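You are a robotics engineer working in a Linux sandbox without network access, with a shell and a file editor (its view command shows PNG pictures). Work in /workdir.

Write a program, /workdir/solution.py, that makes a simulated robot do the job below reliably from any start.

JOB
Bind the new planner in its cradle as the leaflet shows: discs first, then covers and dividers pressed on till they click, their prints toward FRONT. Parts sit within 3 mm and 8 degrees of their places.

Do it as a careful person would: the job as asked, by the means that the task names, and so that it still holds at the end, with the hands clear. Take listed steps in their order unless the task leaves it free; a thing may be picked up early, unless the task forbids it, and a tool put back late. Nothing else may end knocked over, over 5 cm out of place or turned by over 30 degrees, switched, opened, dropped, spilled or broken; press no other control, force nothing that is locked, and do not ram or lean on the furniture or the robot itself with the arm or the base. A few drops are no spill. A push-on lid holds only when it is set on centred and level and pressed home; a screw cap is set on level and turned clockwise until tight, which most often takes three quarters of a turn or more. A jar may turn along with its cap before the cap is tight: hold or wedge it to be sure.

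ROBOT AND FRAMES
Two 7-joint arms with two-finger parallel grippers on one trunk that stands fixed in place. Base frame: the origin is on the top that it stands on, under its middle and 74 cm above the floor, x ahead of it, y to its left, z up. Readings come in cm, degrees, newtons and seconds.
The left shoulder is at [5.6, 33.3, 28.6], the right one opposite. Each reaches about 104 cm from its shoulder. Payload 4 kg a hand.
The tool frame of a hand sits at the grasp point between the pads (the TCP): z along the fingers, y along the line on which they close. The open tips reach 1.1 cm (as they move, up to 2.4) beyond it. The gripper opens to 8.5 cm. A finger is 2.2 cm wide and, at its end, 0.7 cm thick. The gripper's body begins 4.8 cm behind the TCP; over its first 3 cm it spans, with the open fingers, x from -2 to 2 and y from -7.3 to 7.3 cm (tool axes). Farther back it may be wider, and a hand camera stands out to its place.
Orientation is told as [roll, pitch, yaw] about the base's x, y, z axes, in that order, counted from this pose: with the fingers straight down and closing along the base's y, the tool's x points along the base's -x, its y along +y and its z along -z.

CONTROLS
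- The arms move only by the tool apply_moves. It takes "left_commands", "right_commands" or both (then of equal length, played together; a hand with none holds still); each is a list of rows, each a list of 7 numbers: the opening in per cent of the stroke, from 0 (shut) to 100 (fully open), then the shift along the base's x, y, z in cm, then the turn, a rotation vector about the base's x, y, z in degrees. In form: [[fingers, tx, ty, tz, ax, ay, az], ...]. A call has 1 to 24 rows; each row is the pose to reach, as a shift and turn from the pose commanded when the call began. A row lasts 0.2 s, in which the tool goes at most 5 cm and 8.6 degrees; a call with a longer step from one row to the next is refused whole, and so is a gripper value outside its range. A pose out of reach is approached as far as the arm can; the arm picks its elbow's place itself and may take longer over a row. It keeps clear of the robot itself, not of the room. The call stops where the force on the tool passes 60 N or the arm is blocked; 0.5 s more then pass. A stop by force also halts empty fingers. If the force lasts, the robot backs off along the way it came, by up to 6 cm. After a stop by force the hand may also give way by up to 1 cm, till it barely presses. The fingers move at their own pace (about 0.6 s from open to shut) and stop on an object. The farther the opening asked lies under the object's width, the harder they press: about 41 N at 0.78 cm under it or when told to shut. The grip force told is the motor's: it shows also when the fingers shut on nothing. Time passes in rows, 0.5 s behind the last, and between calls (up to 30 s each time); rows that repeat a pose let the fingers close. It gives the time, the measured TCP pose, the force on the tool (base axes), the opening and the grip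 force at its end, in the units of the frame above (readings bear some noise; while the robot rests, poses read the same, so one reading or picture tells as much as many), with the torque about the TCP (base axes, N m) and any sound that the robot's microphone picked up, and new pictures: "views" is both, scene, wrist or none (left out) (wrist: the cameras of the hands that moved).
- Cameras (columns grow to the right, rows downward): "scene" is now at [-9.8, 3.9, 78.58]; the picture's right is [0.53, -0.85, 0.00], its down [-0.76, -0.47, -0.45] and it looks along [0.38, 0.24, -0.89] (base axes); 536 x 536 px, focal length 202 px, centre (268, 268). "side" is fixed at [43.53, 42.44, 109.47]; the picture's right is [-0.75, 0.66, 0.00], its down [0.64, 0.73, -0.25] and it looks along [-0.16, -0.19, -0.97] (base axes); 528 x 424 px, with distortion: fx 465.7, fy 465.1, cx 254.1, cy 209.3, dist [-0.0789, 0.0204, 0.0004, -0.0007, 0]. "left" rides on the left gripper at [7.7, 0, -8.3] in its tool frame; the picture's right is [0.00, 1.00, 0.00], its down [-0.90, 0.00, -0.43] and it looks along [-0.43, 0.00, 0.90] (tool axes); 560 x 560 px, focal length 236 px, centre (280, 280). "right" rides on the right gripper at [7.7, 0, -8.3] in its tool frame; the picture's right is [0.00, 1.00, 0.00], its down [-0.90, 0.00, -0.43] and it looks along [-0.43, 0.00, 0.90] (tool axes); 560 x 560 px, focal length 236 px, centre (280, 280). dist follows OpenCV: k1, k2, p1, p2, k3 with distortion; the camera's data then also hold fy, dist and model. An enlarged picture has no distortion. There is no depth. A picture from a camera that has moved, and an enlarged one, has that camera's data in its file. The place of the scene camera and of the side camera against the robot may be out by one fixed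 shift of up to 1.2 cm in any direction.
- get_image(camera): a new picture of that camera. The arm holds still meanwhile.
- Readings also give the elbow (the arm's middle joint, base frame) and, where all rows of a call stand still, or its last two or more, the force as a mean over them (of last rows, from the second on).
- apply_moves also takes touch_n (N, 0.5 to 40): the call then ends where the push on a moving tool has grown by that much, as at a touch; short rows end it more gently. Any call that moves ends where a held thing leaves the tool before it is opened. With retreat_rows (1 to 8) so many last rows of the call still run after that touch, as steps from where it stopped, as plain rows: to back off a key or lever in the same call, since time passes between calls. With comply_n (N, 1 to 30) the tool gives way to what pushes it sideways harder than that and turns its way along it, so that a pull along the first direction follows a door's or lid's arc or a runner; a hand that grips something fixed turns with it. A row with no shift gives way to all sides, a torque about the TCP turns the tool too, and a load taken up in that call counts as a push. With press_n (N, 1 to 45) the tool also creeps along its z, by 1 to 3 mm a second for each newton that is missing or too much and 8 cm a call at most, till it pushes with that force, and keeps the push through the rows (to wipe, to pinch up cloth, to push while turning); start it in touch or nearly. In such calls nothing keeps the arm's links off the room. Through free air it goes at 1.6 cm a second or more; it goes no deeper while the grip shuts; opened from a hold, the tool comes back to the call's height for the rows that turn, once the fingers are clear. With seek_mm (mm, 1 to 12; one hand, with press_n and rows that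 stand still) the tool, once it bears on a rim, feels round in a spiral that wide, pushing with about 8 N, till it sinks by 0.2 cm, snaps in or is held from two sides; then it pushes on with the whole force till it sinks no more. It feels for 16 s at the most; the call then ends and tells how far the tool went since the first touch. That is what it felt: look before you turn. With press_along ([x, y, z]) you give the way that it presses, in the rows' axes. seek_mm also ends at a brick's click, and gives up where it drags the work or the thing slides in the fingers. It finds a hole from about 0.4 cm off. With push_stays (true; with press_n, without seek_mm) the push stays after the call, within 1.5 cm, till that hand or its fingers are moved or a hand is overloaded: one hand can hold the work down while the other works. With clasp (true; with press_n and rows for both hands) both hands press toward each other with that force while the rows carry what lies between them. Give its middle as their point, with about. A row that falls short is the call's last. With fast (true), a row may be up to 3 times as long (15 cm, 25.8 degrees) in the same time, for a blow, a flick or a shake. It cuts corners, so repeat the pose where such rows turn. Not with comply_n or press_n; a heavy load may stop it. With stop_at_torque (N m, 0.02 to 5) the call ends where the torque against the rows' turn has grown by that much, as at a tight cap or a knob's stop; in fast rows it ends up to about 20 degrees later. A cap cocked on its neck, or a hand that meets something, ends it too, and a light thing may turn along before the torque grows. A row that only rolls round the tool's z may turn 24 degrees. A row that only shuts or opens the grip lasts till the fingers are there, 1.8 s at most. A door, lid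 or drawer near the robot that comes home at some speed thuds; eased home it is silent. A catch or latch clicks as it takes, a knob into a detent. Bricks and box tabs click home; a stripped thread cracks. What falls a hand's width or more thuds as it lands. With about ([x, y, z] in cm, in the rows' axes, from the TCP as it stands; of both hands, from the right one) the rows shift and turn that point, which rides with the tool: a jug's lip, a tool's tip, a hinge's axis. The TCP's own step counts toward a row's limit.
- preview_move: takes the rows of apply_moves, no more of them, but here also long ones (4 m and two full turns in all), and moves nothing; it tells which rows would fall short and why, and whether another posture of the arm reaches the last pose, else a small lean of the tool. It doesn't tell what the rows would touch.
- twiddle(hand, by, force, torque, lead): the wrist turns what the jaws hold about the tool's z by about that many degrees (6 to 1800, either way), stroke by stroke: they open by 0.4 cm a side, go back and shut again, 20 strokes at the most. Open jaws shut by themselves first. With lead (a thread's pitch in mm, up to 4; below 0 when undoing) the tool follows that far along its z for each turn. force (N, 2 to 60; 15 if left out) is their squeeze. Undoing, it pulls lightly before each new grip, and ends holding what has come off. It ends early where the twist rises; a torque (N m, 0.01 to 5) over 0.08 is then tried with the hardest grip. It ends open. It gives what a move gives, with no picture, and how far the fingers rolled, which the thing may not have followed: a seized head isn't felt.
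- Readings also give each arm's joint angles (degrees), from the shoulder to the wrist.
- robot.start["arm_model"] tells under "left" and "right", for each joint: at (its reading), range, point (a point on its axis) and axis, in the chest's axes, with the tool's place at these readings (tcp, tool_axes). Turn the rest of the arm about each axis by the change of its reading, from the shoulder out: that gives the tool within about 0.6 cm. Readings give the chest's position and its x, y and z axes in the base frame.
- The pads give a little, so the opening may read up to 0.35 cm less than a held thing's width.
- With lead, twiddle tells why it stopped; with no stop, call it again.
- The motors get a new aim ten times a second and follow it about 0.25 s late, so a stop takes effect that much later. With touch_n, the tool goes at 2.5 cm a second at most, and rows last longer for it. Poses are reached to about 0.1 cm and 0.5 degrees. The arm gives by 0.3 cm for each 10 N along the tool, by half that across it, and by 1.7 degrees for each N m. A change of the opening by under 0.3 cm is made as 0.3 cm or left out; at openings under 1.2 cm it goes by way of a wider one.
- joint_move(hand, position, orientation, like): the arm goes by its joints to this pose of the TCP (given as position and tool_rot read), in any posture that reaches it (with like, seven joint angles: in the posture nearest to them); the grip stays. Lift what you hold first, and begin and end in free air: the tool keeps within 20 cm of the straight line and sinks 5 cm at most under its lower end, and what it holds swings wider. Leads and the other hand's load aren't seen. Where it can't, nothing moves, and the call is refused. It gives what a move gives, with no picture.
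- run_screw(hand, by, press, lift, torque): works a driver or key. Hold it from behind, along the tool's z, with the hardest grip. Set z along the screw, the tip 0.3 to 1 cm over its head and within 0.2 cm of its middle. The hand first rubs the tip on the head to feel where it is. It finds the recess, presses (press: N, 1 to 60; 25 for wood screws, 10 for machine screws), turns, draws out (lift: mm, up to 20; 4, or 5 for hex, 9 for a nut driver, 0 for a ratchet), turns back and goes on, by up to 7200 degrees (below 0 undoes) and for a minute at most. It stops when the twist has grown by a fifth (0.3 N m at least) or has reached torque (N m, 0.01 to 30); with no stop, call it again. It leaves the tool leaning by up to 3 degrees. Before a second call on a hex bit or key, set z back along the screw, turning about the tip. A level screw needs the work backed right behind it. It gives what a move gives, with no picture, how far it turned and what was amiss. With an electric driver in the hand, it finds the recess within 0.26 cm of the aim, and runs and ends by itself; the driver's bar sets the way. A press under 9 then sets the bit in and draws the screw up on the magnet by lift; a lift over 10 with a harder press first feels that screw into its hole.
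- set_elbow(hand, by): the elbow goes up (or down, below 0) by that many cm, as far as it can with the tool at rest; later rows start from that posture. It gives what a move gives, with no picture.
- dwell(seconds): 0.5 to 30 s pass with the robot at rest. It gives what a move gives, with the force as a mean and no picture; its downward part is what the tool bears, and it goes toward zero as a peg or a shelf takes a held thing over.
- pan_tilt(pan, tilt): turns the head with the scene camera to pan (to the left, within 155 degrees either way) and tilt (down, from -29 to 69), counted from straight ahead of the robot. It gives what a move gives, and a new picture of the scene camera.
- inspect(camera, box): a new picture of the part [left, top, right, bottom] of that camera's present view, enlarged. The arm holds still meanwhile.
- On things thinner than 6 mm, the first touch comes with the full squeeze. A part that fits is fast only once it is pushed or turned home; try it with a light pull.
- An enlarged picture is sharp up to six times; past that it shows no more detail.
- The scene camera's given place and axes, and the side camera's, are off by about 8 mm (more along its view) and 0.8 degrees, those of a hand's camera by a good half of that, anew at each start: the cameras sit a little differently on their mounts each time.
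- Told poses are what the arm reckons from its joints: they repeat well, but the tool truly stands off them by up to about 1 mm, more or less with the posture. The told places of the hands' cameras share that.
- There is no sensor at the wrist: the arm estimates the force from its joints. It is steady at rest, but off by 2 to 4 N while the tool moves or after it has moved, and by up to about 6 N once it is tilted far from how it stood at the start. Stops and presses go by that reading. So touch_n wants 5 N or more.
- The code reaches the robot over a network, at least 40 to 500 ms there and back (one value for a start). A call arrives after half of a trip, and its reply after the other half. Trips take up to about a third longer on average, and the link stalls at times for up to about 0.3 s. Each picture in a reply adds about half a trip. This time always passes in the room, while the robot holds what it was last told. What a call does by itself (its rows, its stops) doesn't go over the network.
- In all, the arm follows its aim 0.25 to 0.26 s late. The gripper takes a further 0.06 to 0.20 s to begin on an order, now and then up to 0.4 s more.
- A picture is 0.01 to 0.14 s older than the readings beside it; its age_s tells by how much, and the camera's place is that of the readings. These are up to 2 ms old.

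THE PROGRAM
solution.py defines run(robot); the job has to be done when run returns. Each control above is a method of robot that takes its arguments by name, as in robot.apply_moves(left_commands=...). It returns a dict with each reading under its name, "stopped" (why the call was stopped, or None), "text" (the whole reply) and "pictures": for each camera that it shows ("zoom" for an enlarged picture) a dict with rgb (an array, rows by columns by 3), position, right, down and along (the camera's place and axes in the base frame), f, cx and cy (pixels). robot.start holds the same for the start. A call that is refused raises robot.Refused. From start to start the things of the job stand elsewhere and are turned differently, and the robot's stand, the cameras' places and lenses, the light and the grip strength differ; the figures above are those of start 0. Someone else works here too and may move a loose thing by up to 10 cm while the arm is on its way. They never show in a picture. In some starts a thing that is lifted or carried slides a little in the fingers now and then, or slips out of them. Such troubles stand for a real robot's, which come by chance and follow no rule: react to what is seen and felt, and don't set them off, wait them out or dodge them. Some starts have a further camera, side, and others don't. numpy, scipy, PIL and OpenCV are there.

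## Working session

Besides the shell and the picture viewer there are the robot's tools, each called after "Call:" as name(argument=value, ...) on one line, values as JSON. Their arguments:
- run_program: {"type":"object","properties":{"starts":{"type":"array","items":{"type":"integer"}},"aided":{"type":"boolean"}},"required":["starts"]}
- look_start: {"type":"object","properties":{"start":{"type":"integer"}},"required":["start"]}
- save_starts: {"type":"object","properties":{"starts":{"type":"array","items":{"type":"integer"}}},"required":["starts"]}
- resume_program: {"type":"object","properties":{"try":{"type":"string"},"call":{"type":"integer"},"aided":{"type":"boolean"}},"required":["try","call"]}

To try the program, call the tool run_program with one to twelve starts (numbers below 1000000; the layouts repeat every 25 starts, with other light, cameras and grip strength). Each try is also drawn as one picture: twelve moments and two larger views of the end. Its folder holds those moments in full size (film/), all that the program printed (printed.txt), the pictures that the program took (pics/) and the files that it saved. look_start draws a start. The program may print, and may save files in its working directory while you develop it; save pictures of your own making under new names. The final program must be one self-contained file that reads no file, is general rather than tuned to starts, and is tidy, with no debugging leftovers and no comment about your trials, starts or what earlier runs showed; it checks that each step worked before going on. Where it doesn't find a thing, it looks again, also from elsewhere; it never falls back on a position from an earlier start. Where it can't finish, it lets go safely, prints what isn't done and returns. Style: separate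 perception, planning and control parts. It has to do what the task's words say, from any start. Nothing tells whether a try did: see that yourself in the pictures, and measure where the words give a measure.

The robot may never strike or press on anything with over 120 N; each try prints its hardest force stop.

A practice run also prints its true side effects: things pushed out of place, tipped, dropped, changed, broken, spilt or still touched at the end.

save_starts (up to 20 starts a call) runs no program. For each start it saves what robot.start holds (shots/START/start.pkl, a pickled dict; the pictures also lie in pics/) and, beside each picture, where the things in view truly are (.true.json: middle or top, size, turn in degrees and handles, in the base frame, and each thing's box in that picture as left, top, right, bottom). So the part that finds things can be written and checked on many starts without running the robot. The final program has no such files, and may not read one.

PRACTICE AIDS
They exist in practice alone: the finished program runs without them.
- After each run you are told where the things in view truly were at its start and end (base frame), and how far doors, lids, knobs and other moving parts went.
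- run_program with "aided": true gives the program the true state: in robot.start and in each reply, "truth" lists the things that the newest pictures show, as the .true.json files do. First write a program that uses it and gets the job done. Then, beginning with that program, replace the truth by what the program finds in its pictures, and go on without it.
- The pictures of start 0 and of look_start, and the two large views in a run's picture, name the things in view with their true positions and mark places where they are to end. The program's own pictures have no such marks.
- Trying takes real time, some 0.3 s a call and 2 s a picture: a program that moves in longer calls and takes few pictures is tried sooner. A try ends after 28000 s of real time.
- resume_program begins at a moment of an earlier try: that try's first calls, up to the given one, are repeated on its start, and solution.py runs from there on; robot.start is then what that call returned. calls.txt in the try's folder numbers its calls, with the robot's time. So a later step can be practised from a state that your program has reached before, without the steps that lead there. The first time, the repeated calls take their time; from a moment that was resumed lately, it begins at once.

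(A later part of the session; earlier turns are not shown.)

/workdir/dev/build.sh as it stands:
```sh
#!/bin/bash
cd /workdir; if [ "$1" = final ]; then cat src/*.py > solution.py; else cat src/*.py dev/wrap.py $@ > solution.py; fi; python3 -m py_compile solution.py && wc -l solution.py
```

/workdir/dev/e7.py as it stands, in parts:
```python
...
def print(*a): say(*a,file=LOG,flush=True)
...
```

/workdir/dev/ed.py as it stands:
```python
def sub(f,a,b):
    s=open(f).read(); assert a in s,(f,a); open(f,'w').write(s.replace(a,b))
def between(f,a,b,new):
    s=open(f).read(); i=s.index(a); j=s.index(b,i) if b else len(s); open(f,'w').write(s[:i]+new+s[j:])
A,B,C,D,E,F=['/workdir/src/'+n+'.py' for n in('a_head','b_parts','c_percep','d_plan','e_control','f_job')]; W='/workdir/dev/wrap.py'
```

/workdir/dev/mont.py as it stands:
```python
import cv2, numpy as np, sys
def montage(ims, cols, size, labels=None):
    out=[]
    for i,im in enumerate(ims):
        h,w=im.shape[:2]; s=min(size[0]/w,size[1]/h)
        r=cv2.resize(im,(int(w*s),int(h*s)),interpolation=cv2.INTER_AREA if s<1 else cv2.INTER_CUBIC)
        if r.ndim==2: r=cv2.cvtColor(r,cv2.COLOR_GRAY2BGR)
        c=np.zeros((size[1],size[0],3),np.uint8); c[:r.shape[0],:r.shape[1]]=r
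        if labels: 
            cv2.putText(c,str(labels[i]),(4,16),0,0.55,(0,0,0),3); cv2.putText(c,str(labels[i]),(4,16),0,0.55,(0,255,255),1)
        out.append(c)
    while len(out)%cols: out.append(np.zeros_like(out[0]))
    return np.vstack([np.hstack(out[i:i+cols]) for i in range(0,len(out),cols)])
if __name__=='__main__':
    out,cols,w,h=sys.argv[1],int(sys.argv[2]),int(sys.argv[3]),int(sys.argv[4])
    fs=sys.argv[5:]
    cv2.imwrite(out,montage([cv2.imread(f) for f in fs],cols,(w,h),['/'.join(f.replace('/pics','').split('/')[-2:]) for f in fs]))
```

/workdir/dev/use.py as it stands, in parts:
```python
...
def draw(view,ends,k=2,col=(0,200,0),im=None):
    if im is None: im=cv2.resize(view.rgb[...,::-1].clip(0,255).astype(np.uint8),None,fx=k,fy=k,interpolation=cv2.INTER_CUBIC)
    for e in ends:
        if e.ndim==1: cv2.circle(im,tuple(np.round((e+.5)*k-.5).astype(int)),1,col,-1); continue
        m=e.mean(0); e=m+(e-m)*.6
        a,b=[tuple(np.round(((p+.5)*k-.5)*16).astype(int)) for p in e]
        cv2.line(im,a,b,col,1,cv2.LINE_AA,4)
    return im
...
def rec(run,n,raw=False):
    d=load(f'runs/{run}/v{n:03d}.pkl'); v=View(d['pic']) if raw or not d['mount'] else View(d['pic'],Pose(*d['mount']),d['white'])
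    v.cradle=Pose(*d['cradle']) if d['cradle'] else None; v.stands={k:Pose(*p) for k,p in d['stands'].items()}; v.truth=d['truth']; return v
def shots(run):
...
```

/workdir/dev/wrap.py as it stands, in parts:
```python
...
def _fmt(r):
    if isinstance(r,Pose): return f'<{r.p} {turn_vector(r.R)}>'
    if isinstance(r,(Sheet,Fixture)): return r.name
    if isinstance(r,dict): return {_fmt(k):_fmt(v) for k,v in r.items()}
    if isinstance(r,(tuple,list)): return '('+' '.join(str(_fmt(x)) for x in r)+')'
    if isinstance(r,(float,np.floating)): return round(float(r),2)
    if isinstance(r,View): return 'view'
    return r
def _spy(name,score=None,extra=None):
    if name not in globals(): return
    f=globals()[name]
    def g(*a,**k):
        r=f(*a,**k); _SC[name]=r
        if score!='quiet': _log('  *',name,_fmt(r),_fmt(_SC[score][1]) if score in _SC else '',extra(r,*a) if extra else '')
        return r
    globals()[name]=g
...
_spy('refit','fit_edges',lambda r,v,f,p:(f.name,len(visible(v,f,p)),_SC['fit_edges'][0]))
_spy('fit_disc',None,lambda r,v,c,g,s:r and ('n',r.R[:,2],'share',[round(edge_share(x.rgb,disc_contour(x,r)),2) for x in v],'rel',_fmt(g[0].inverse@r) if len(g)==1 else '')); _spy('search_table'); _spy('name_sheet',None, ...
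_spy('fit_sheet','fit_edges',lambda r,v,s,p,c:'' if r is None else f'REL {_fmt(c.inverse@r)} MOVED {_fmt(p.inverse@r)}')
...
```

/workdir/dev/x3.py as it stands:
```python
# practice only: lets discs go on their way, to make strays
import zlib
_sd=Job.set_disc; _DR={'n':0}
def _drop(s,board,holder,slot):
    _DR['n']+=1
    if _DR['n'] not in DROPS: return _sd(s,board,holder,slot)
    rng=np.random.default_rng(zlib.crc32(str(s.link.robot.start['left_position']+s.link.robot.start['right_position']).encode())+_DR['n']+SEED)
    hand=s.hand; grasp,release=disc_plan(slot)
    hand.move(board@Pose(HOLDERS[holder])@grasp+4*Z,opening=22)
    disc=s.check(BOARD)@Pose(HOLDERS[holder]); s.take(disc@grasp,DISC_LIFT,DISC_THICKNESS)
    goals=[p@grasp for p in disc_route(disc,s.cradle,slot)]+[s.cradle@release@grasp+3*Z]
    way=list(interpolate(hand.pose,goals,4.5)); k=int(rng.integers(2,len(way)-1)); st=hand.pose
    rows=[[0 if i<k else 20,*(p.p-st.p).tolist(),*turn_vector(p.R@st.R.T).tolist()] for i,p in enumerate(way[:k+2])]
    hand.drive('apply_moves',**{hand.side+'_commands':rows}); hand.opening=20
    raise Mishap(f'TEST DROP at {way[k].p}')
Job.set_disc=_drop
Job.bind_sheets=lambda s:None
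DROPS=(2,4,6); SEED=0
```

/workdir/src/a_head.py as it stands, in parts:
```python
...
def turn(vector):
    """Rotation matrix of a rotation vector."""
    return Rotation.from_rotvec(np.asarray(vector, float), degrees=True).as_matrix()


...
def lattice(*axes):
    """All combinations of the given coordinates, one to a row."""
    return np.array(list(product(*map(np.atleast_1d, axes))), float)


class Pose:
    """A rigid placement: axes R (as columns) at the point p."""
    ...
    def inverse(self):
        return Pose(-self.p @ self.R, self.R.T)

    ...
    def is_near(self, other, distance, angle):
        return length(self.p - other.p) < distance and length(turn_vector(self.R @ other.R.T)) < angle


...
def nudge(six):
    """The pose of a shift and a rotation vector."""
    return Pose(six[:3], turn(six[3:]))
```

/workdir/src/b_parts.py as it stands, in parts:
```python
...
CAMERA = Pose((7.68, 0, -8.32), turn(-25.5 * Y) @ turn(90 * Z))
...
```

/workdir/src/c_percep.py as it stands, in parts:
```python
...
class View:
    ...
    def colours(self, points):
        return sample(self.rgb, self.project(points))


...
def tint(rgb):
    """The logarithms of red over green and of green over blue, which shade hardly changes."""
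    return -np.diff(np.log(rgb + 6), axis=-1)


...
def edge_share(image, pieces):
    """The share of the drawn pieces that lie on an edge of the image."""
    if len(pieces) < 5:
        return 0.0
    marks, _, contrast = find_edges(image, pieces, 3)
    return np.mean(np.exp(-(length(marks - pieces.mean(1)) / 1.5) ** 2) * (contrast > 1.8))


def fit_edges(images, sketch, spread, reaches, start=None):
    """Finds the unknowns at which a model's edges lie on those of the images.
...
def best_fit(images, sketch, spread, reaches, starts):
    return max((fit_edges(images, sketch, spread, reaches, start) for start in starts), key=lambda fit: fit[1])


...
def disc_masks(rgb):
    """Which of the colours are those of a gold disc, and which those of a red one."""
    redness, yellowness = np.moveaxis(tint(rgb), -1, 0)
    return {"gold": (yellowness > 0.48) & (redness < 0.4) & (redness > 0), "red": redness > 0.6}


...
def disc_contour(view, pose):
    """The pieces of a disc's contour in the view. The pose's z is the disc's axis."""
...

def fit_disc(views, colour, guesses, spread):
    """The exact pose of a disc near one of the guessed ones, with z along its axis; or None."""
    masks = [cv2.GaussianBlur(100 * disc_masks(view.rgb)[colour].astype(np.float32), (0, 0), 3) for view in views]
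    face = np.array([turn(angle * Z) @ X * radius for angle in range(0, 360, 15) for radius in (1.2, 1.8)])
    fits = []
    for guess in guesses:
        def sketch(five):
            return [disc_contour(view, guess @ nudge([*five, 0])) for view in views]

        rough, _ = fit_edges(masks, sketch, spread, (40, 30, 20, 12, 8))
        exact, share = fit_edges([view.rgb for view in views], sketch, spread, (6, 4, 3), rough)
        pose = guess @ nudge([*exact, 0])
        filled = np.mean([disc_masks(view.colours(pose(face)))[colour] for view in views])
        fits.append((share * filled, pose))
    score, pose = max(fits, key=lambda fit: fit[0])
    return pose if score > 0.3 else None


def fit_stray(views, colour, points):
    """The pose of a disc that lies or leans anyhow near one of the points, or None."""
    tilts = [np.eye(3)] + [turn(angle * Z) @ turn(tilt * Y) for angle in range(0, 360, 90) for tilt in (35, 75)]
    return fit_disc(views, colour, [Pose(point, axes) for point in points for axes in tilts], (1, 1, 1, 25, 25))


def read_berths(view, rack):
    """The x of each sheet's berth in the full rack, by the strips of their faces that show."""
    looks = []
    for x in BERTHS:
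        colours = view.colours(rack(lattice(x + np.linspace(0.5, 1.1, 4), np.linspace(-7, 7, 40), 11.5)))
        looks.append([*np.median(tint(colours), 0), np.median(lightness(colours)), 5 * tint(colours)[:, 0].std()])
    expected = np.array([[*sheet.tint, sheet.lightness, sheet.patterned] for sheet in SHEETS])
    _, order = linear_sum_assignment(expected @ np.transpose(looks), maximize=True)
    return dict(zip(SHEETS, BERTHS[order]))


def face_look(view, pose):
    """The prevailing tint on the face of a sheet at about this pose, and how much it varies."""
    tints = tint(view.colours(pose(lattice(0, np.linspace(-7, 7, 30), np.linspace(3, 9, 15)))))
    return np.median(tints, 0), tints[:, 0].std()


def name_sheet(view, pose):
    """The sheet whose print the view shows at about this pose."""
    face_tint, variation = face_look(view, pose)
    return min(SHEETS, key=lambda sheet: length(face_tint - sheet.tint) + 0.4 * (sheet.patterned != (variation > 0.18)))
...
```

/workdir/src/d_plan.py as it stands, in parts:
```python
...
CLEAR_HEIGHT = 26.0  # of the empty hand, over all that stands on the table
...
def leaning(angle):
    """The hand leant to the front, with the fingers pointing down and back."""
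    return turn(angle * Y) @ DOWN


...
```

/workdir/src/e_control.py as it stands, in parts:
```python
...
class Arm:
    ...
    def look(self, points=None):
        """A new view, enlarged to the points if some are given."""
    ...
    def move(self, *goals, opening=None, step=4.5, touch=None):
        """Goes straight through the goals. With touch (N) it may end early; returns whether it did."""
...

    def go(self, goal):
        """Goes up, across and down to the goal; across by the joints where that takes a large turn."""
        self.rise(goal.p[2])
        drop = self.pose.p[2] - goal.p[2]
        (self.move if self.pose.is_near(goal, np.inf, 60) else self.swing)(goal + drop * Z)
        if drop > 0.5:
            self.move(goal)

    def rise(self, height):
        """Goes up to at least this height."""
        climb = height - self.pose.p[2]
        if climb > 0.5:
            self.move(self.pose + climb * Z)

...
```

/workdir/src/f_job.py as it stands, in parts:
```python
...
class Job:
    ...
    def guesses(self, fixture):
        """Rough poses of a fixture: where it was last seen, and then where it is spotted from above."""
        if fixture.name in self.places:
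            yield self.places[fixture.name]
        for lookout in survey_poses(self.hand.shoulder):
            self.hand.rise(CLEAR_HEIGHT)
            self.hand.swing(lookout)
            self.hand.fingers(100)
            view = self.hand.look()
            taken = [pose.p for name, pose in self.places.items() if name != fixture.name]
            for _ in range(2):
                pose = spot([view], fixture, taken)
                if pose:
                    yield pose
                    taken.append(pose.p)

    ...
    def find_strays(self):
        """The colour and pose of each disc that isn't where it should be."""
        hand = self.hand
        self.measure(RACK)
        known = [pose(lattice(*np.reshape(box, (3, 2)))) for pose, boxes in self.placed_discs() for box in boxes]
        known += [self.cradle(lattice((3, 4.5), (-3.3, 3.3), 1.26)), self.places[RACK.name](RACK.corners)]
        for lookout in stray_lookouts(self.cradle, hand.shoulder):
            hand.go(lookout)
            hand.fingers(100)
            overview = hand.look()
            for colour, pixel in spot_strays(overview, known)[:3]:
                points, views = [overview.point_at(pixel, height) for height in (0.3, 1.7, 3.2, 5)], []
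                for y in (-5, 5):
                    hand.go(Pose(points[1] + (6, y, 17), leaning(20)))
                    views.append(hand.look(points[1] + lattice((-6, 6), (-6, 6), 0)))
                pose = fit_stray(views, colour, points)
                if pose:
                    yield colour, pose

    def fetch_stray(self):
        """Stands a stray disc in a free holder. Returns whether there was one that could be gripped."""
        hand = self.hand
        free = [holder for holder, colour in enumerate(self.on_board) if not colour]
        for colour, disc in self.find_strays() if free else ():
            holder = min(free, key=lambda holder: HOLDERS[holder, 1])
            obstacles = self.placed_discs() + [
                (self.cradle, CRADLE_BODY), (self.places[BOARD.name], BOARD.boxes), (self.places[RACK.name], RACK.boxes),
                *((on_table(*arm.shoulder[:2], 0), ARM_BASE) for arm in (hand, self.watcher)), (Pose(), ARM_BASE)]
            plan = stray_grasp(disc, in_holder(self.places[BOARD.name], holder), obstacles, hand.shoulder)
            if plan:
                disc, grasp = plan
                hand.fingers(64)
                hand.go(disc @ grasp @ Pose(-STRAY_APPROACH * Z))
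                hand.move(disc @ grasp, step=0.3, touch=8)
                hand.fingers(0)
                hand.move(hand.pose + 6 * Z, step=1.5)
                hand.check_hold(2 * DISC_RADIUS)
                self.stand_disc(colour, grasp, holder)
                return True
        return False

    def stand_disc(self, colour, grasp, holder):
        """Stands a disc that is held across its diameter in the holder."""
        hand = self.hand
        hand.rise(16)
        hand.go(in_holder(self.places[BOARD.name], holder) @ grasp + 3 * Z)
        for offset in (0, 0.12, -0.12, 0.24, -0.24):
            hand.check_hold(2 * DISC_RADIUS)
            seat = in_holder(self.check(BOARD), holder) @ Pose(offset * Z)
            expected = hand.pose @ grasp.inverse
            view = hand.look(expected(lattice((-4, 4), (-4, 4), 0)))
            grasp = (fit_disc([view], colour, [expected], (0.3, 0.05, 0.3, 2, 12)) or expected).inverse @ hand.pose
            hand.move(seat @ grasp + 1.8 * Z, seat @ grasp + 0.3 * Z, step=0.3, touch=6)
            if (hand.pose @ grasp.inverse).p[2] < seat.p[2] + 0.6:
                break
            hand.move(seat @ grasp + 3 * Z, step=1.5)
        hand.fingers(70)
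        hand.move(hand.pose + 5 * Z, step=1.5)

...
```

```bash
cd /workdir; cat > /tmp/a.py <<'E'
exec(open('/workdir/dev/use.py').read())
run='019_start3'; ims=[]
g=Pose((0.3,0,2.11),leaning(30))
for n,h,c,t in shots(run):
    if c=='stand_disc':
        v=rec(run,n); e=v.told@CAMERA.inverse@g.inverse; ims.append(draw(v,disc_contour(v,e),1))
        face=np.array([turn(a*Z)@X*r for a in range(0,360,15) for r in (1.2,1.8)]); cc=v.colours(e(face)); print(np.median(cc,0),np.median(tint(cc),0))
for n in [s[0] for s in shots(run) if s[2]=='find_strays'][1::3]: ims.append(draw(rec(run,n),[],1))
cv2.imwrite('pics/a.png',montage(ims,3,(400,400)))
E
python3 /tmp/a.py
```

```text
[58.72 37.07 30.79] [0.41 0.15]
[52.58 32.61 26.18] [0.43 0.17]
```

View /workdir/pics/a.png

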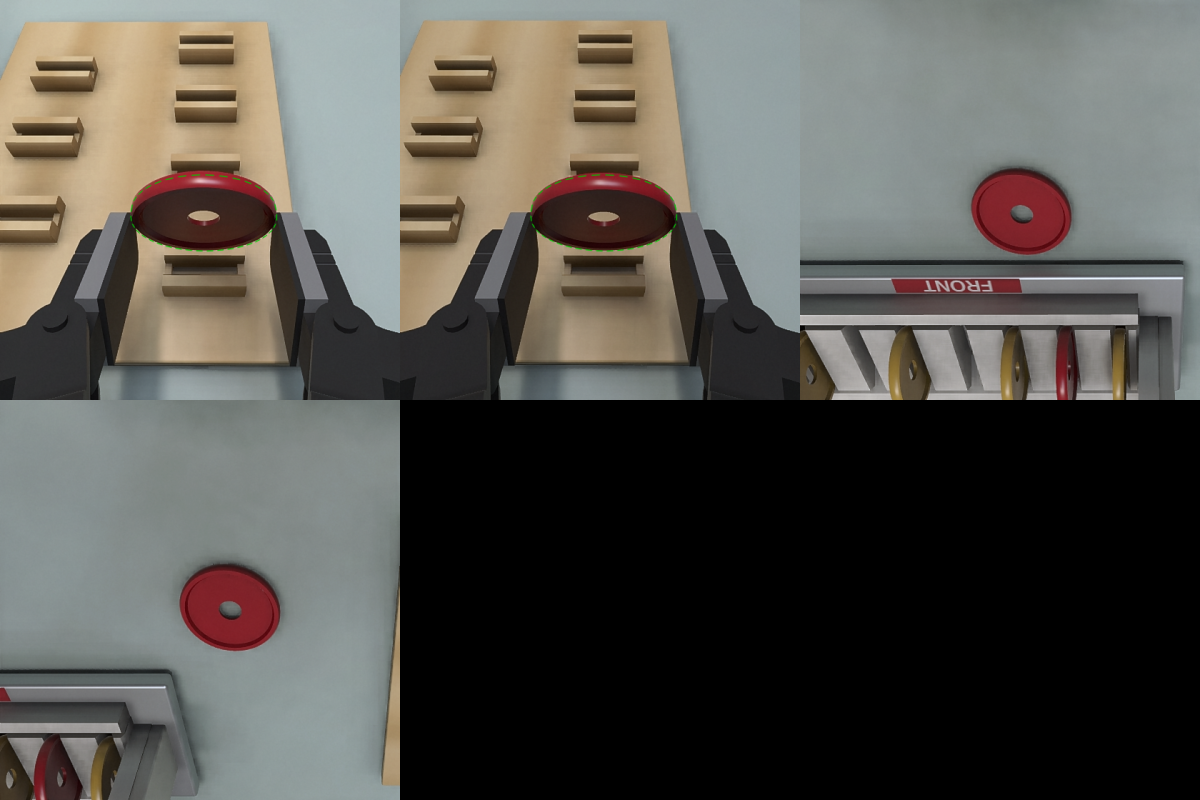

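```bash
cd /workdir; cat > /tmp/e.py <<'E'
exec(open('/workdir/dev/ed.py').read())
between(C,'def fit_disc','def read_berths','''def fit_stray(views, colour, points):
    """The pose of a disc that lies or leans anyhow near one of the points, with z along its axis; or None."""
    masks = [cv2.GaussianBlur(100 * disc_masks(view.rgb)[colour].astype(np.float32), (0, 0), 3) for view in views]
    face = np.array([turn(angle * Z) @ X * radius for angle in range(0, 360, 15) for radius in (1.2, 2.0)])
    tilts = [np.eye(3)] + [turn(angle * Z) @ turn(tilt * Y) for angle in range(0, 360, 90) for tilt in (35, 75)]
    spread, fits = (1, 1, 1, 25, 25), []
    for guess in (Pose(point, axes) for point in points for axes in tilts):
        def sketch(five):
            return [disc_contour(view, guess @ nudge([*five, 0])) for view in views]

        rough, _ = fit_edges(masks, sketch, spread, (40, 30, 20, 12, 8))
        exact, share = fit_edges([view.rgb for view in views], sketch, spread, (6, 4, 3), rough)
        pose = guess @ nudge([*exact, 0])
        fits.append((pose, share * np.mean([disc_masks(view.colours(pose(face)))[colour] for view in views])))
    pose, score = max(fits, key=lambda fit: fit[1])
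    return pose if score > 0.25 else None


def fit_held_disc(view, expected):
    """The pose of a disc that is held across its diameter, on which it may have tipped."""
    shift, share = best_fit([view.rgb], lambda five: [disc_contour(view, expected @ nudge([*five, 0]))],
                            (0.3, 0.05, 0.3, 2, 12), (12, 8, 5, 3, 3), lattice(0, 0, (-0.3, 0, 0.3), 0, (-12, 0, 12)))
    return expected @ nudge([*shift, 0]) if share > 0.6 else expected


''')
sub(F,'''            view = hand.look(expected(lattice((-4, 4), (-4, 4), 0)))
            grasp = (fit_disc([view], colour, [expected], (0.3, 0.05, 0.3, 2, 12)) or expected).inverse @ hand.pose
''','''            grasp = fit_held_disc(hand.look(expected(lattice((-4, 4), (-4, 4), 0))), expected).inverse @ hand.pose
''')
sub(F,'def stand_disc(self, colour, grasp','def stand_disc(self, grasp'); sub(F,'self.stand_disc(colour, ','self.stand_disc(')
sub(F,'for colour, disc in self.find','for disc in self.find'); sub(F,'yield colour, pose','yield pose'); sub(F,'The colour and pose of each disc','The pose of each disc')
between(E,'    def go(self','    def rise','''    def go(self, goal):
        """Goes up, across and down to the goal; across by the joints, and high, where that takes a large turn."""
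        straight = self.pose.is_near(goal, np.inf, 60)
        self.rise(goal.p[2] if straight else max(goal.p[2], CLEAR_HEIGHT))
        drop = self.pose.p[2] - goal.p[2]
        (self.move if straight else self.swing)(goal + drop * Z)
        if drop > 0.5:
            self.move(goal)

''')
sub(F,'        hand.rise(16)\n','        hand.rise(14)\n')
between(W,"_spy('fit_disc'"," _spy('search_table');","""_spy('fit_stray',None,lambda r,v,c,g:r and f'{c} n {r.R[:,2]} share {np.array([edge_share(x.rgb,disc_contour(x,r)) for x in v])}'); _spy('fit_held_disc','best_fit',lambda r,v,e:_fmt(e.inverse@r));""")
E
python3 /tmp/e.py; sed -i 's/^DROPS=.*/DROPS=(1,3,5,6); SEED=0/' dev/x3.py; dev/build.sh dev/x3.py; cat > dev/st.sh <<'E'
#!/bin/bash
for d in /workdir/runs/$1_*; do echo $(basename $d); awk '/^[0-9]+ /{n=$1} /fit_stray|stray_grasp|fit_held|!!|(stray|stand_disc).*STOP/{print n,$0}' $d/log.txt | grep -v TEST | sed -E 's/ +/ /g; s/\[ /[/g; s/(fit_stray <[^]]*\]) [^>]*>/\1/; s/fit_held_disc <[^>]*>/held/; s/ q \[[^]]*\]//; s/stray_grasp \(<[^]]*\]/grasp/' | cut -c1-${2:-110}; done
E
chmod +x dev/st.sh
```

```text
1282 solution.py
```

Call:
run_program(starts=[0,9,13,16], aided=true)

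```text
start 0: the program ran to its end; ended at 492 s after 315 calls; force stops 0; side effects: none; picture: runs/020_start0/film.png
truly, at the start (base frame, cm): binding cradle middle [18.0, 23.0, 3.6], turned 90.0 degrees; gold binding disc middle [25.3, -1.1, 3.0], turned -178.0 degrees; red binding disc middle [25.8, -14.6, 3.0], turned -178.0 degrees; gold binding disc middle [17.4, -3.6, 3.0], turned -178.0 degrees; red binding disc middle [17.5, -8.1, 3.0], turned -178.0 degrees; gold binding disc middle [25.6, -10.1, 3.0], turned -178.0 degrees; red binding disc middle [25.4, -5.6, 3.0], turned -178.0 degrees; gold binding disc middle [17.7, -12.6, 3.0], turned -178.0 degrees; plain cover middle [25.3, 52.7, 7.2], turned 73.0 degrees; december divider middle [17.3, 55.1, 7.4], turned 73.0 degrees; november divider middle [29.0, 51.6, 7.3], turned 73.0 degrees; october divider middle [12.9, 56.4, 7.4], turned 73.0 degrees; floral cover middle [21.3, 53.9, 7.2], turned 73.0 degrees; disc board middle [21.4, -8.0, 1.0], turned 92.0 degrees; cover rack middle [21.1, 54.0, 1.7], turned 73.0 degrees
truly, at the end (base frame, cm): binding cradle middle [18.0, 23.0, 3.6], turned 90.0 degrees; gold binding disc middle [17.9, 25.5, 3.4], turned 0.0 degrees; red binding disc middle [17.8, 28.1, 3.4], turned 0.0 degrees; gold binding disc middle [18.0, 15.4, 3.4], turned 0.0 degrees; red binding disc middle [18.2, 17.9, 3.4], turned 180.0 degrees; gold binding disc middle [18.0, 20.5, 3.4], turned -180.0 degrees; red binding disc middle [25.5, 4.5, 0.3], turned 88.0 degrees; gold binding disc middle [18.2, 30.6, 3.4], turned 0.0 degrees; plain cover middle [25.3, 52.7, 7.2], turned 73.0 degrees; december divider middle [17.3, 55.1, 7.4], turned 73.0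 degrees; november divider middle [29.0, 51.6, 7.3], turned 73.0 degrees; october divider middle [12.9, 56.4, 7.4], turned 73.0 degrees; floral cover middle [21.3, 53.9, 7.2], turned 73.0 degrees
Stopped, since a disc is missing. Not done: red disc 4, plain cover, December divider, November divider, October divider, floral cover.

start 9: the program ran to its end; ended at 651 s after 452 calls; force stops 0; side effects: none; picture: runs/020_start9/film.png
truly, at the start (base frame, cm): binding cradle middle [18.0, 33.0, 3.6], turned 90.0 degrees; gold binding disc middle [25.5, 9.7, 3.0], turned -172.0 degrees; red binding disc middle [27.4, -3.7, 3.0], turned -172.0 degrees; gold binding disc middle [17.9, 6.4, 3.0], turned -172.0 degrees; red binding disc middle [18.5, 1.9, 3.0], turned -172.0 degrees; gold binding disc middle [26.7, 0.8, 3.0], turned -172.0 degrees; red binding disc middle [26.1, 5.2, 3.0], turned -172.0 degrees; gold binding disc middle [19.1, -2.5, 3.0], turned -172.0 degrees; plain cover middle [25.9, 63.5, 7.2], turned 81.0 degrees; december divider middle [17.6, 64.9, 7.4], turned 81.0 degrees; november divider middle [29.7, 62.9, 7.3], turned 81.0 degrees; october divider middle [13.1, 65.6, 7.4], turned 81.0 degrees; floral cover middle [21.7, 64.2, 7.2], turned 81.0 degrees; disc board middle [22.4, 2.5, 1.0], turned 98.0 degrees; cover rack middle [21.6, 64.2, 1.7], turned 81.0 degrees; binding leaflet middle [-12.5, 37.1, 13.3], turned 97.0 degrees
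truly, at the end (base frame, cm): 
Stopped, since a disc couldn't be set. Not done: gold disc 3, red disc 4, gold disc 5, red disc 6, gold disc 7, plain cover, December divider, November divider, October divider, floral cover.

start 13: the program ran to its end; ended at 416 s after 217 calls; force stops 0; side effects: none; picture: runs/020_start13/film.png
truly, at the start (base frame, cm): binding cradle middle [18.0, -32.0, 3.6], turned 90.0 degrees; gold binding disc middle [26.1, -56.3, 3.0], turned 180.0 degrees; red binding disc middle [26.1, -69.8, 3.0], turned 180.0 degrees; gold binding disc middle [18.1, -58.5, 3.0], turned 180.0 degrees; red binding disc middle [18.1, -63.0, 3.0], turned 180.0 degrees; gold binding disc middle [26.1, -65.3, 3.0], turned 180.0 degrees; red binding disc middle [26.1, -60.8, 3.0], turned 180.0 degrees; gold binding disc middle [18.1, -67.5, 3.0], turned 180.0 degrees; plain cover middle [27.0, -2.4, 7.2], turned 113.0 degrees; december divider middle [19.3, -5.7, 7.4], turned 113.0 degrees; november divider middle [30.6, -0.9, 7.3], turned 113.0 degrees; october divider middle [15.1, -7.4, 7.4], turned 113.0 degrees; floral cover middle [23.2, -4.0, 7.2], turned 113.0 degrees; cover rack middle [23.0, -4.1, 1.7], turned 113.0 degrees; disc board middle [22.0, -63.0, 1.0], turned 90.0 degrees
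truly, at the end (base frame, cm): 
Stopped, since the right arm fell short (out of reach). Not done: gold disc 5, red disc 6, plain cover, December divider, November divider, October divider, floral cover.

start 16: the program ran to its end; ended at 325 s after 173 calls; force stops 0; side effects: none; picture: runs/020_start16/film.png
truly, at the start (base frame, cm): binding cradle middle [18.0, -27.0, 3.6], turned 90.0 degrees; gold binding disc middle [26.1, -51.3, 3.0], turned 180.0 degrees; red binding disc middle [26.1, -64.8, 3.0], turned 180.0 degrees; gold binding disc middle [18.1, -53.5, 3.0], turned 180.0 degrees; red binding disc middle [18.1, -58.0, 3.0], turned 180.0 degrees; gold binding disc middle [26.1, -60.3, 3.0], turned 180.0 degrees; red binding disc middle [26.1, -55.8, 3.0], turned 180.0 degrees; gold binding disc middle [18.1, -62.5, 3.0], turned 180.0 degrees; plain cover middle [25.5, 4.5, 7.2], turned 116.0 degrees; december divider middle [18.0, 0.8, 7.4], turned 116.0 degrees; november divider middle [29.0, 6.1, 7.3], turned 116.0 degrees; october divider middle [13.8, -1.1, 7.4], turned 116.0 degrees; floral cover middle [21.7, 2.7, 7.2], turned 116.0 degrees; disc board middle [22.0, -58.0, 1.0], turned 90.0 degrees
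truly, at the end (base frame, cm): binding cradle middle [18.0, -27.0, 3.6], turned 90.0 degrees; gold binding disc middle [25.9, -46.2, 0.7], turned -74.0 degrees; red binding disc middle [18.2, -21.9, 3.4], turned 180.0 degrees; gold binding disc middle [27.9, -40.9, 2.2], turned -178.0 degrees; red binding disc middle [26.0, -64.7, 3.0], turned 0.0 degrees; gold binding disc middle [32.5, -51.1, 0.3], turned -83.0 degrees; red binding disc middle [18.2, -32.1, 3.4], turned -180.0 degrees; gold binding disc middle [18.0, -34.6, 3.4], turned -1.0 degrees; plain cover middle [25.5, 4.5, 7.2], turned 116.0 degrees; december divider middle [18.0, 0.8, 7.4], turned 116.0 degrees; november divider middle [29.0, 6.1, 7.3], turned 116.0 degrees; october divider middle [13.8, -1.1, 7.4], turned 116.0 degrees; floral cover middle [21.7, 2.7, 7.2], turned 116.0 degrees; disc board middle [21.9, -58.0, 1.0], turned 90.0 degrees
Stopped, since the right arm fell short (out of reach). Not done: gold disc 3, red disc 4, gold disc 5, gold disc 7, plain cover, December divider, November divider, October divider, floral cover.
```

```bash
cd /workdir; dev/st.sh 020
```

```text
020_start0
27 !! Blocked something is in the fingers' way ['set_discs', '_drop', 'take']
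38 !! Blocked something is in the fingers' way ['_drop', 'set_disc', 'take']
49 !! Blocked something is in the fingers' way ['set_discs', '_drop', 'take']
60 !! Blocked something is in the fingers' way ['_drop', 'set_disc', 'take']
99 !! Mishap it slipped out of the fingers ['_drop', 'set_disc', 'move']
187 * fit_stray <[25.41 4.47 0.19] red n [-0. 0. 1.] share [0.84 0.77]
187 * stray_grasp None 
196 * fit_stray <[25.51 4.49 0.26] red n [-0.02 0.01 1. ] share [0.78 0.74]
196 * stray_grasp None 
200 * fit_stray <[25.65 2.81 2.76] gold n [0.03 -1. -0. ] share [0.91 0.85]
200 * grasp [78.78 -53.26 55.37]> <[1.02 0. 0.59] [155.88 0. -90. ]>) 
212 * held 0.83 <[-0.22 -0.04 0.15] [0.41 -0.84 -0. ]>
266 * fit_stray <[25.48 4.46 0.27] red n [-0.01 0. 1. ] share [0.89 0.88]
266 * stray_grasp None 
275 * fit_stray <[25.45 4.48 0.21] red n [-0. 0. 1.] share [0.96 0.9 ]
275 * stray_grasp None 
284 * fit_stray <[25.52 4.48 0.32] red n [-0.01 0. 1. ] share [0.89 0.87]
284 * stray_grasp None 
293 * fit_stray <[25.46 4.48 0.22] red n [-0.01 0. 1. ] share [0.91 0.88]
293 * stray_grasp None 
302 * fit_stray <[25.5 4.47 0.28] red n [-0.01 -0. 1. ] share [0.87 0.87]
302 * stray_grasp None 
311 * fit_stray <[25.48 4.47 0.26] red n [-0.01 0.01 1. ] share [0.96 0.87]
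311 * stray_grasp None 
311 !! Trouble a disc is missing ['run', 'do', 'set_discs']
020_start13
26 !! Mishap the disc board isn't where it was ['set_discs', '_drop', 'check']
36 !! Mishap the disc board isn't where it was ['_drop', 'set_disc', 'check']
46 !! Mishap the disc board isn't where it was ['set_discs', '_drop', 'check']
143 !! Blocked something lies on the slot ['set_discs', '_drop', 'set_disc']
202 * fit_stray <[25.35 -47.79 0.26] red n [-0.01 -0. 1. ] share [0.94 0.88]
202 * grasp [0.11 -0.68 9.79]> <[0.3 0. 2.11] [173.87 0. -46.59]>) 
206 206 fetch_stray r 391.3 [25.78, -47.79, 2.77] [0.1, -29.2, -170.3] F [-1.2, -1.2, 0.7] gap 5.48 STOP row 1
212 !! Trouble the right arm fell short (out of reach) ['go', 'swing', 'move']
213 !! Mishap it slipped out of the fingers ['finish', 'let_go', 'move']
020_start16
70 !! Mishap the fingers don't hold it ['set_disc', 'take', 'check_hold']
152 * fit_stray <[25.65 -28.53 0.26] red n [-0. 0. 1.] share [0.95 0.95]
152 * grasp [-0.01 -0.17 0.05]> <[0.3 0. 2.11] [173.87 0. -46.59]>) 
165 * held 0.96 <[-0.07 0. -0.05] [-0.02 0.92 -0. ]>
169 !! Trouble the right arm fell short (out of reach) ['go', 'rise', 'move']
171 !! Trouble the right arm fell short (out of reach) ['let_go', 'rise', 'move']
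173 !! Trouble the right arm fell short (out of reach) ['park', 'rise', 'move']
020_start9
99 !! Mishap the fingers don't hold it ['_drop', 'take', 'check_hold']
111 !! Mishap the fingers don't hold it ['set_disc', 'take', 'check_hold']
123 !! Mishap the fingers don't hold it ['set_disc', 'take', 'check_hold']
135 !! Mishap the fingers don't hold it ['set_disc', 'take', 'check_hold']
147 !! Mishap the fingers don't hold it ['set_disc', 'take', 'check_hold']
159 !! Mishap the fingers don't hold it ['set_disc', 'take', 'check_hold']
171 !! Mishap the fingers don't hold it ['set_disc', 'take', 'check_hold']
183 !! Mishap the fingers don't hold it ['set_disc', 'take', 'check_hold']
195 !! Mishap the fingers don't hold it ['set_disc', 'take', 'check_hold']
207 !! Mishap the fingers don't hold it ['set_disc', 'take', 'check_hold']
219 !! Mishap the fingers don't hold it ['set_disc', 'take', 'check_hold']
231 !! Mishap the fingers don't hold it ['set_disc', 'take', 'check_hold']
243 !! Mishap the fingers don't hold it ['set_disc', 'take', 'check_hold']
255 !! Mishap the fingers don't hold it ['set_disc', 'take', 'check_hold']
267 !! Mishap the fingers don't hold it ['set_disc', 'take', 'check_hold']
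279 !! Mishap the fingers don't hold it ['set_disc', 'take', 'check_hold']
291 !! Mishap the fingers don't hold it ['set_disc', 'take', 'check_hold']
303 !! Mishap the fingers don't hold it ['set_disc', 'take', 'check_hold']
315 !! Mishap the fingers don't hold it ['set_disc', 'take', 'check_hold']
327 !! Mishap the fingers don't hold it ['set_disc', 'take', 'check_hold']
339 !! Mishap the fingers don't hold it ['set_disc', 'take', 'check_hold']
351 !! Mishap the fingers don't hold it ['set_disc', 'take', 'check_hold']
363 !! Mishap the fingers don't hold it ['set_disc', 'take', 'check_hold']
375 !! Mishap the fingers don't hold it ['set_disc', 'take', 'check_hold']
387 !! Mishap the fingers don't hold it ['set_disc', 'take', 'check_hold']
399 !! Mishap the fingers don't hold it ['set_disc', 'take', 'check_hold']
411 !! Mishap the fingers don't hold it ['set_disc', 'take', 'check_hold']
423 !! Mishap the fingers don't hold it ['set_disc', 'take', 'check_hold']
435 !! Mishap the fingers don't hold it ['set_disc', 'take', 'check_hold']
447 !! Mishap the fingers don't hold it ['set_disc', 'take', 'check_hold']
449 !! Trouble a disc couldn't be set ['run', 'do', 'set_discs']
```

```bash
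cd /workdir && wc -l src/* && cat src/a_head.py src/b_parts.py
```

```text
   81 src/a_head.py
  110 src/b_parts.py
  336 src/c_percep.py
  196 src/d_plan.py
  162 src/e_control.py
  321 src/f_job.py
 1206 total
"""Binds a disc planner in its cradle: seven discs, then two covers and three dividers.

The arm nearest to the cradle does the work. The other hand's camera watches each sheet go in.
Lengths are in cm, angles in degrees. Every fixture and sheet has its own frame: x toward its
front, y along its length, z up from its foot.
"""
from collections import namedtuple
from contextlib import suppress
from itertools import product

import cv2
import numpy as np
from scipy.optimize import least_squares, linear_sum_assignment
from scipy.spatial.transform import Rotation


# ======================================================================================
# Geometry
# ======================================================================================

X, Y, Z = np.eye(3)


def turn(vector):
    """Rotation matrix of a rotation vector."""
    return Rotation.from_rotvec(np.asarray(vector, float), degrees=True).as_matrix()


def turn_vector(matrix):
    return Rotation.from_matrix(matrix).as_rotvec(degrees=True)


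def length(vectors):
    return np.linalg.norm(vectors, axis=-1)


def unit(vectors):
    return vectors / np.maximum(length(vectors), 1e-9)[..., None]


def lattice(*axes):
    """All combinations of the given coordinates, one to a row."""
    return np.array(list(product(*map(np.atleast_1d, axes))), float)


class Pose:
    """A rigid placement: axes R (as columns) at the point p."""

    def __init__(self, p=(0, 0, 0), R=np.eye(3)):
        self.p, self.R = np.array(p, float), np.array(R, float)

    def __call__(self, points):
        return np.asarray(points, float) @ self.R.T + self.p

    def __matmul__(self, other):
        return Pose(self(other.p), self.R @ other.R)

    def __add__(self, shift):
        return Pose(self.p + shift, self.R)

    @property
    def inverse(self):
        return Pose(-self.p @ self.R, self.R.T)

    @property
    def heading(self):
        return np.degrees(np.arctan2(self.R[1, 0], self.R[0, 0]))

    def is_near(self, other, distance, angle):
        return length(self.p - other.p) < distance and length(turn_vector(self.R @ other.R.T)) < angle


def on_table(x, y, heading):
    return Pose((x, y, 0), turn(heading * Z))


def nudge(six):
    """The pose of a shift and a rotation vector."""
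    return Pose(six[:3], turn(six[3:]))


# ======================================================================================
# The parts, and what the leaflet asks
# ======================================================================================

def loop(corners):
    corners = np.array(corners, float)
    return list(zip(corners, np.roll(corners, -1, 0)))


def rectangle(x0, x1, y0, y1, z):
    """A level outline, anticlockwise from above where x0 < x1 and y0 < y1."""
    return loop([(x0, y0, z), (x1, y0, z), (x1, y1, z), (x0, y1, z)])


def cut(edges, size=1.3):
    """Edges as short pieces: an array of pieces by two ends by three coordinates."""
    pieces = []
    for a, b in np.array(edges, float):
        points = np.linspace(a, b, max(1, round(length(b - a) / size)) + 1)
        pieces += zip(points, points[1:])
    return np.array(pieces)


DISC_COLOURS = ("gold", "red", "gold", "red", "gold", "red", "gold")
DISC_RADIUS, DISC_THICKNESS, DISC_FILLET = 2.2, 0.5, 0.15

# tint and lightness: as measured by the functions of those names. tab: the y of the tab's middle.
# seat: the height of the punched edge once it is bound.
Sheet = namedtuple("Sheet", "name tint lightness patterned half_length shoulder height tab seat")
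SHEETS = (  # from the back groove to the one at FRONT
    Sheet("plain cover", (-0.5, 0.3), 4.1, False, 9.3, 12.8, 12.8, None, 4.33),
    Sheet("December divider", (1.05, -0.1), 4.3, False, 8.9, 11.2, 13.1, 5.75, 4.52),
    Sheet("November divider", (0.2, 1.0), 4.7, False, 8.9, 11.15, 13.05, 0.0, 4.55),
    Sheet("October divider", (-0.35, -0.35), 4.6, False, 8.9, 11.2, 13.1, -5.75, 4.52),
    Sheet("floral cover", (-0.3, 0.1), 4.6, True, 9.3, 12.8, 12.8, None, 4.33),
)
SHEET_THICKNESS, TAB_HALF_LENGTH = 0.2, 2.45

# marks: level outlines by which a fixture is spotted, each with the quality that is stronger inside it.
# edges: those by which it is measured. boxes: the bodies that may hide them.
Fixture = namedtuple("Fixture", "name corners marks edges boxes")

# The cradle: a plate with the FRONT label, two rails with six blocks between them, and a grooved post at each end.
SLOTS = lattice(0, 2.54 * np.arange(-3, 4), 3.4)
GROOVES = 0.635 * np.arange(-2, 3)
POST_TOP = 7.2
POSTS = [(-1.67, 1.67, -10.1, -8.53, 0, POST_TOP), (-1.67, 1.67, 8.53, 10.1, 0, POST_TOP)]
CRADLE_BODY = POSTS + [(-4.13, 4.13, -10.68, 10.68, 0, 1.13), (-3.2, 3.2, -8.5, 8.5, 0, 2.7)]
LABEL = rectangle(3.29, 4.16, -2.98, 2.98, 1.26)
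PLATE = rectangle(-4.13, 4.13, -10.68, 10.68, 1.13)
BLOCK_TOPS = [edge for y in 2.54 * np.arange(-2.5, 3) for edge in rectangle(-2.25, 2.25, y - 0.845, y + 0.845, 2.72)]
CRADLE = Fixture(
    "cradle", lattice((-4.3, 4.3), (-10.8, 10.8), (0, POST_TOP)), [("red", 3 * LABEL), ("light", PLATE[:3])],
    LABEL + PLATE + loop([(3.2, -8.5, 2.7), (3.2, 8.5, 2.7), (3.2, 8.5, 1.2), (3.2, -8.5, 1.2)])
    + [((-3.2, -8.5, 2.7), (-3.2, 8.5, 2.7))]
    + [edge for end in (-1, 1) for edge in rectangle(-1.67, 1.67, end * 8.53, end * 10.1, POST_TOP)[1:]]
    + [((x, y, 1.3), (x, y, POST_TOP)) for x in (-1.67, 1.67) for y in (-10.1, -8.53, 8.53, 10.1)],
    CRADLE_BODY + [(-1.5, 1.5, -9.3, 9.3, 0, 17.5), (-2.2, 2.2, -8, 8, 0, 4.5)])
EMPTY_CRADLE = CRADLE._replace(marks=CRADLE.marks + [("light", BLOCK_TOPS)], edges=CRADLE.edges + BLOCK_TOPS,
                               boxes=CRADLE_BODY)

# The two wooden stands: a board with a holder for each disc, and a rack with a berth for each sheet.
STAND_FLOOR = 0.8
HOLDERS = np.vstack([lattice(4.05, (6.75, 2.25, -2.25, -6.75), 3.0), lattice(-3.95, (4.5, 0, -4.5), 3.0)])
CHEEKS = [(x - 1.6, x + 1.6, y + side - 0.21, y + side + 0.21, 0, 2.0) for x, y, _ in HOLDERS for side in (-0.6, 0.6)]
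BOARD_RIM = rectangle(-8, 8, -10, 10, STAND_FLOOR)
BOARD = Fixture("disc board", lattice((-8, 8), (-10, 10), (0, 5.2)), [("wooden", BOARD_RIM)],
                BOARD_RIM + rectangle(-8, 8, -10, 10, 0)
                + [edge for cheek in CHEEKS for edge in rectangle(*cheek[:4], cheek[5])],
                [(-8, 8, -10, 10, 0, STAND_FLOOR)] + CHEEKS)
BERTHS = 4.2 * np.arange(-2, 3)
RACK_RIM = rectangle(-10.5, 10.5, -10.5, 10.5, STAND_FLOOR)[:3]
RACK_RAILS = [edge for x in BERTHS for y in (-7, 5.75)
              for edge in rectangle(x + 0.26, min(x + 3.94, 9.9), y, y + 1.25, 3.4)]
RACK = Fixture("cover rack", lattice((-10.5, 10.5), (-10.5, 10.5), (0, 14)), [("wooden", RACK_RIM)],
               RACK_RIM + rectangle(-10.5, 10.5, -10.5, 10.5, 0) + RACK_RAILS,
               [(-10.5, 10.5, -10.5, 10.5, 0, STAND_FLOOR)] + [(x - 0.3, x + 0.2, -9.3, 9.3, 0, 13) for x in BERTHS])

# The hand, in the tool's frame.
CAMERA = Pose((7.68, 0, -8.32), turn(-25.5 * Y) @ turn(90 * Z))
FINGER_HALF_WIDTH = 1.1
TIP_REACH, WIDE_TIP_REACH = 2.35, 2.1  # with the fingers shut, and a disc's diameter apart
WIDE_PADS = lattice((-1, 0, 1), (-3.4, -2.3, 2.3, 3.4), (WIDE_TIP_REACH - 0.1, 1, 0, -1.5))
HAND_BODY = np.vstack([lattice((-1.4, 1.4), (-5.5, -3, 3, 5.5), (-2, -3.5)),
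                       lattice((-2, 2), np.linspace(-6.6, 6.6, 9), (-5, -7)),
                       lattice((-4, -2, 0, 2, 4), np.linspace(-4.5, 4.5, 7), np.arange(-24, -8, 1.5)),
                       lattice((6, 8, 10), np.linspace(-4.5, 4.5, 7), (-7.3, -9, -11))])
ARM_BASE = [(-6, 6, -6, 6, 0, 40)]


def pad_outlines(half_gap, reach, rounding):
    """The pieces of the open fingers' outlines that their camera sees, in the tool's frame."""
    tip = np.array([FINGER_HALF_WIDTH - rounding, half_gap, reach - rounding])
    edges = [((-FINGER_HALF_WIDTH, half_gap, -2.2), (-FINGER_HALF_WIDTH, half_gap, 0.4)),
             ((-0.6, half_gap, reach), (0.6, half_gap, reach)), (tip + 0.1 * Y, tip + 0.62 * Y)]
    points = np.stack([np.linspace(a, b, 11) for a, b in edges])
    pieces = np.stack([points[:, :-1], points[:, 1:]], 2).reshape(-1, 2, 3)
    return np.vstack([pieces, pieces * (1, -1, 1)])


def sheet_outline(sheet):
    """The outline of a sheet's printed face."""
    corners = [(-sheet.half_length, sheet.shoulder), (-sheet.half_length, 0),
               (sheet.half_length, 0), (sheet.half_length, sheet.shoulder)]
    if sheet.tab is not None:
        right, left = sheet.tab + TAB_HALF_LENGTH, sheet.tab - TAB_HALF_LENGTH
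        corners += [(right, sheet.shoulder), (right, sheet.height), (left, sheet.height), (left, sheet.shoulder)]
    return loop([(SHEET_THICKNESS / 2, y, z) for y, z in corners])
```

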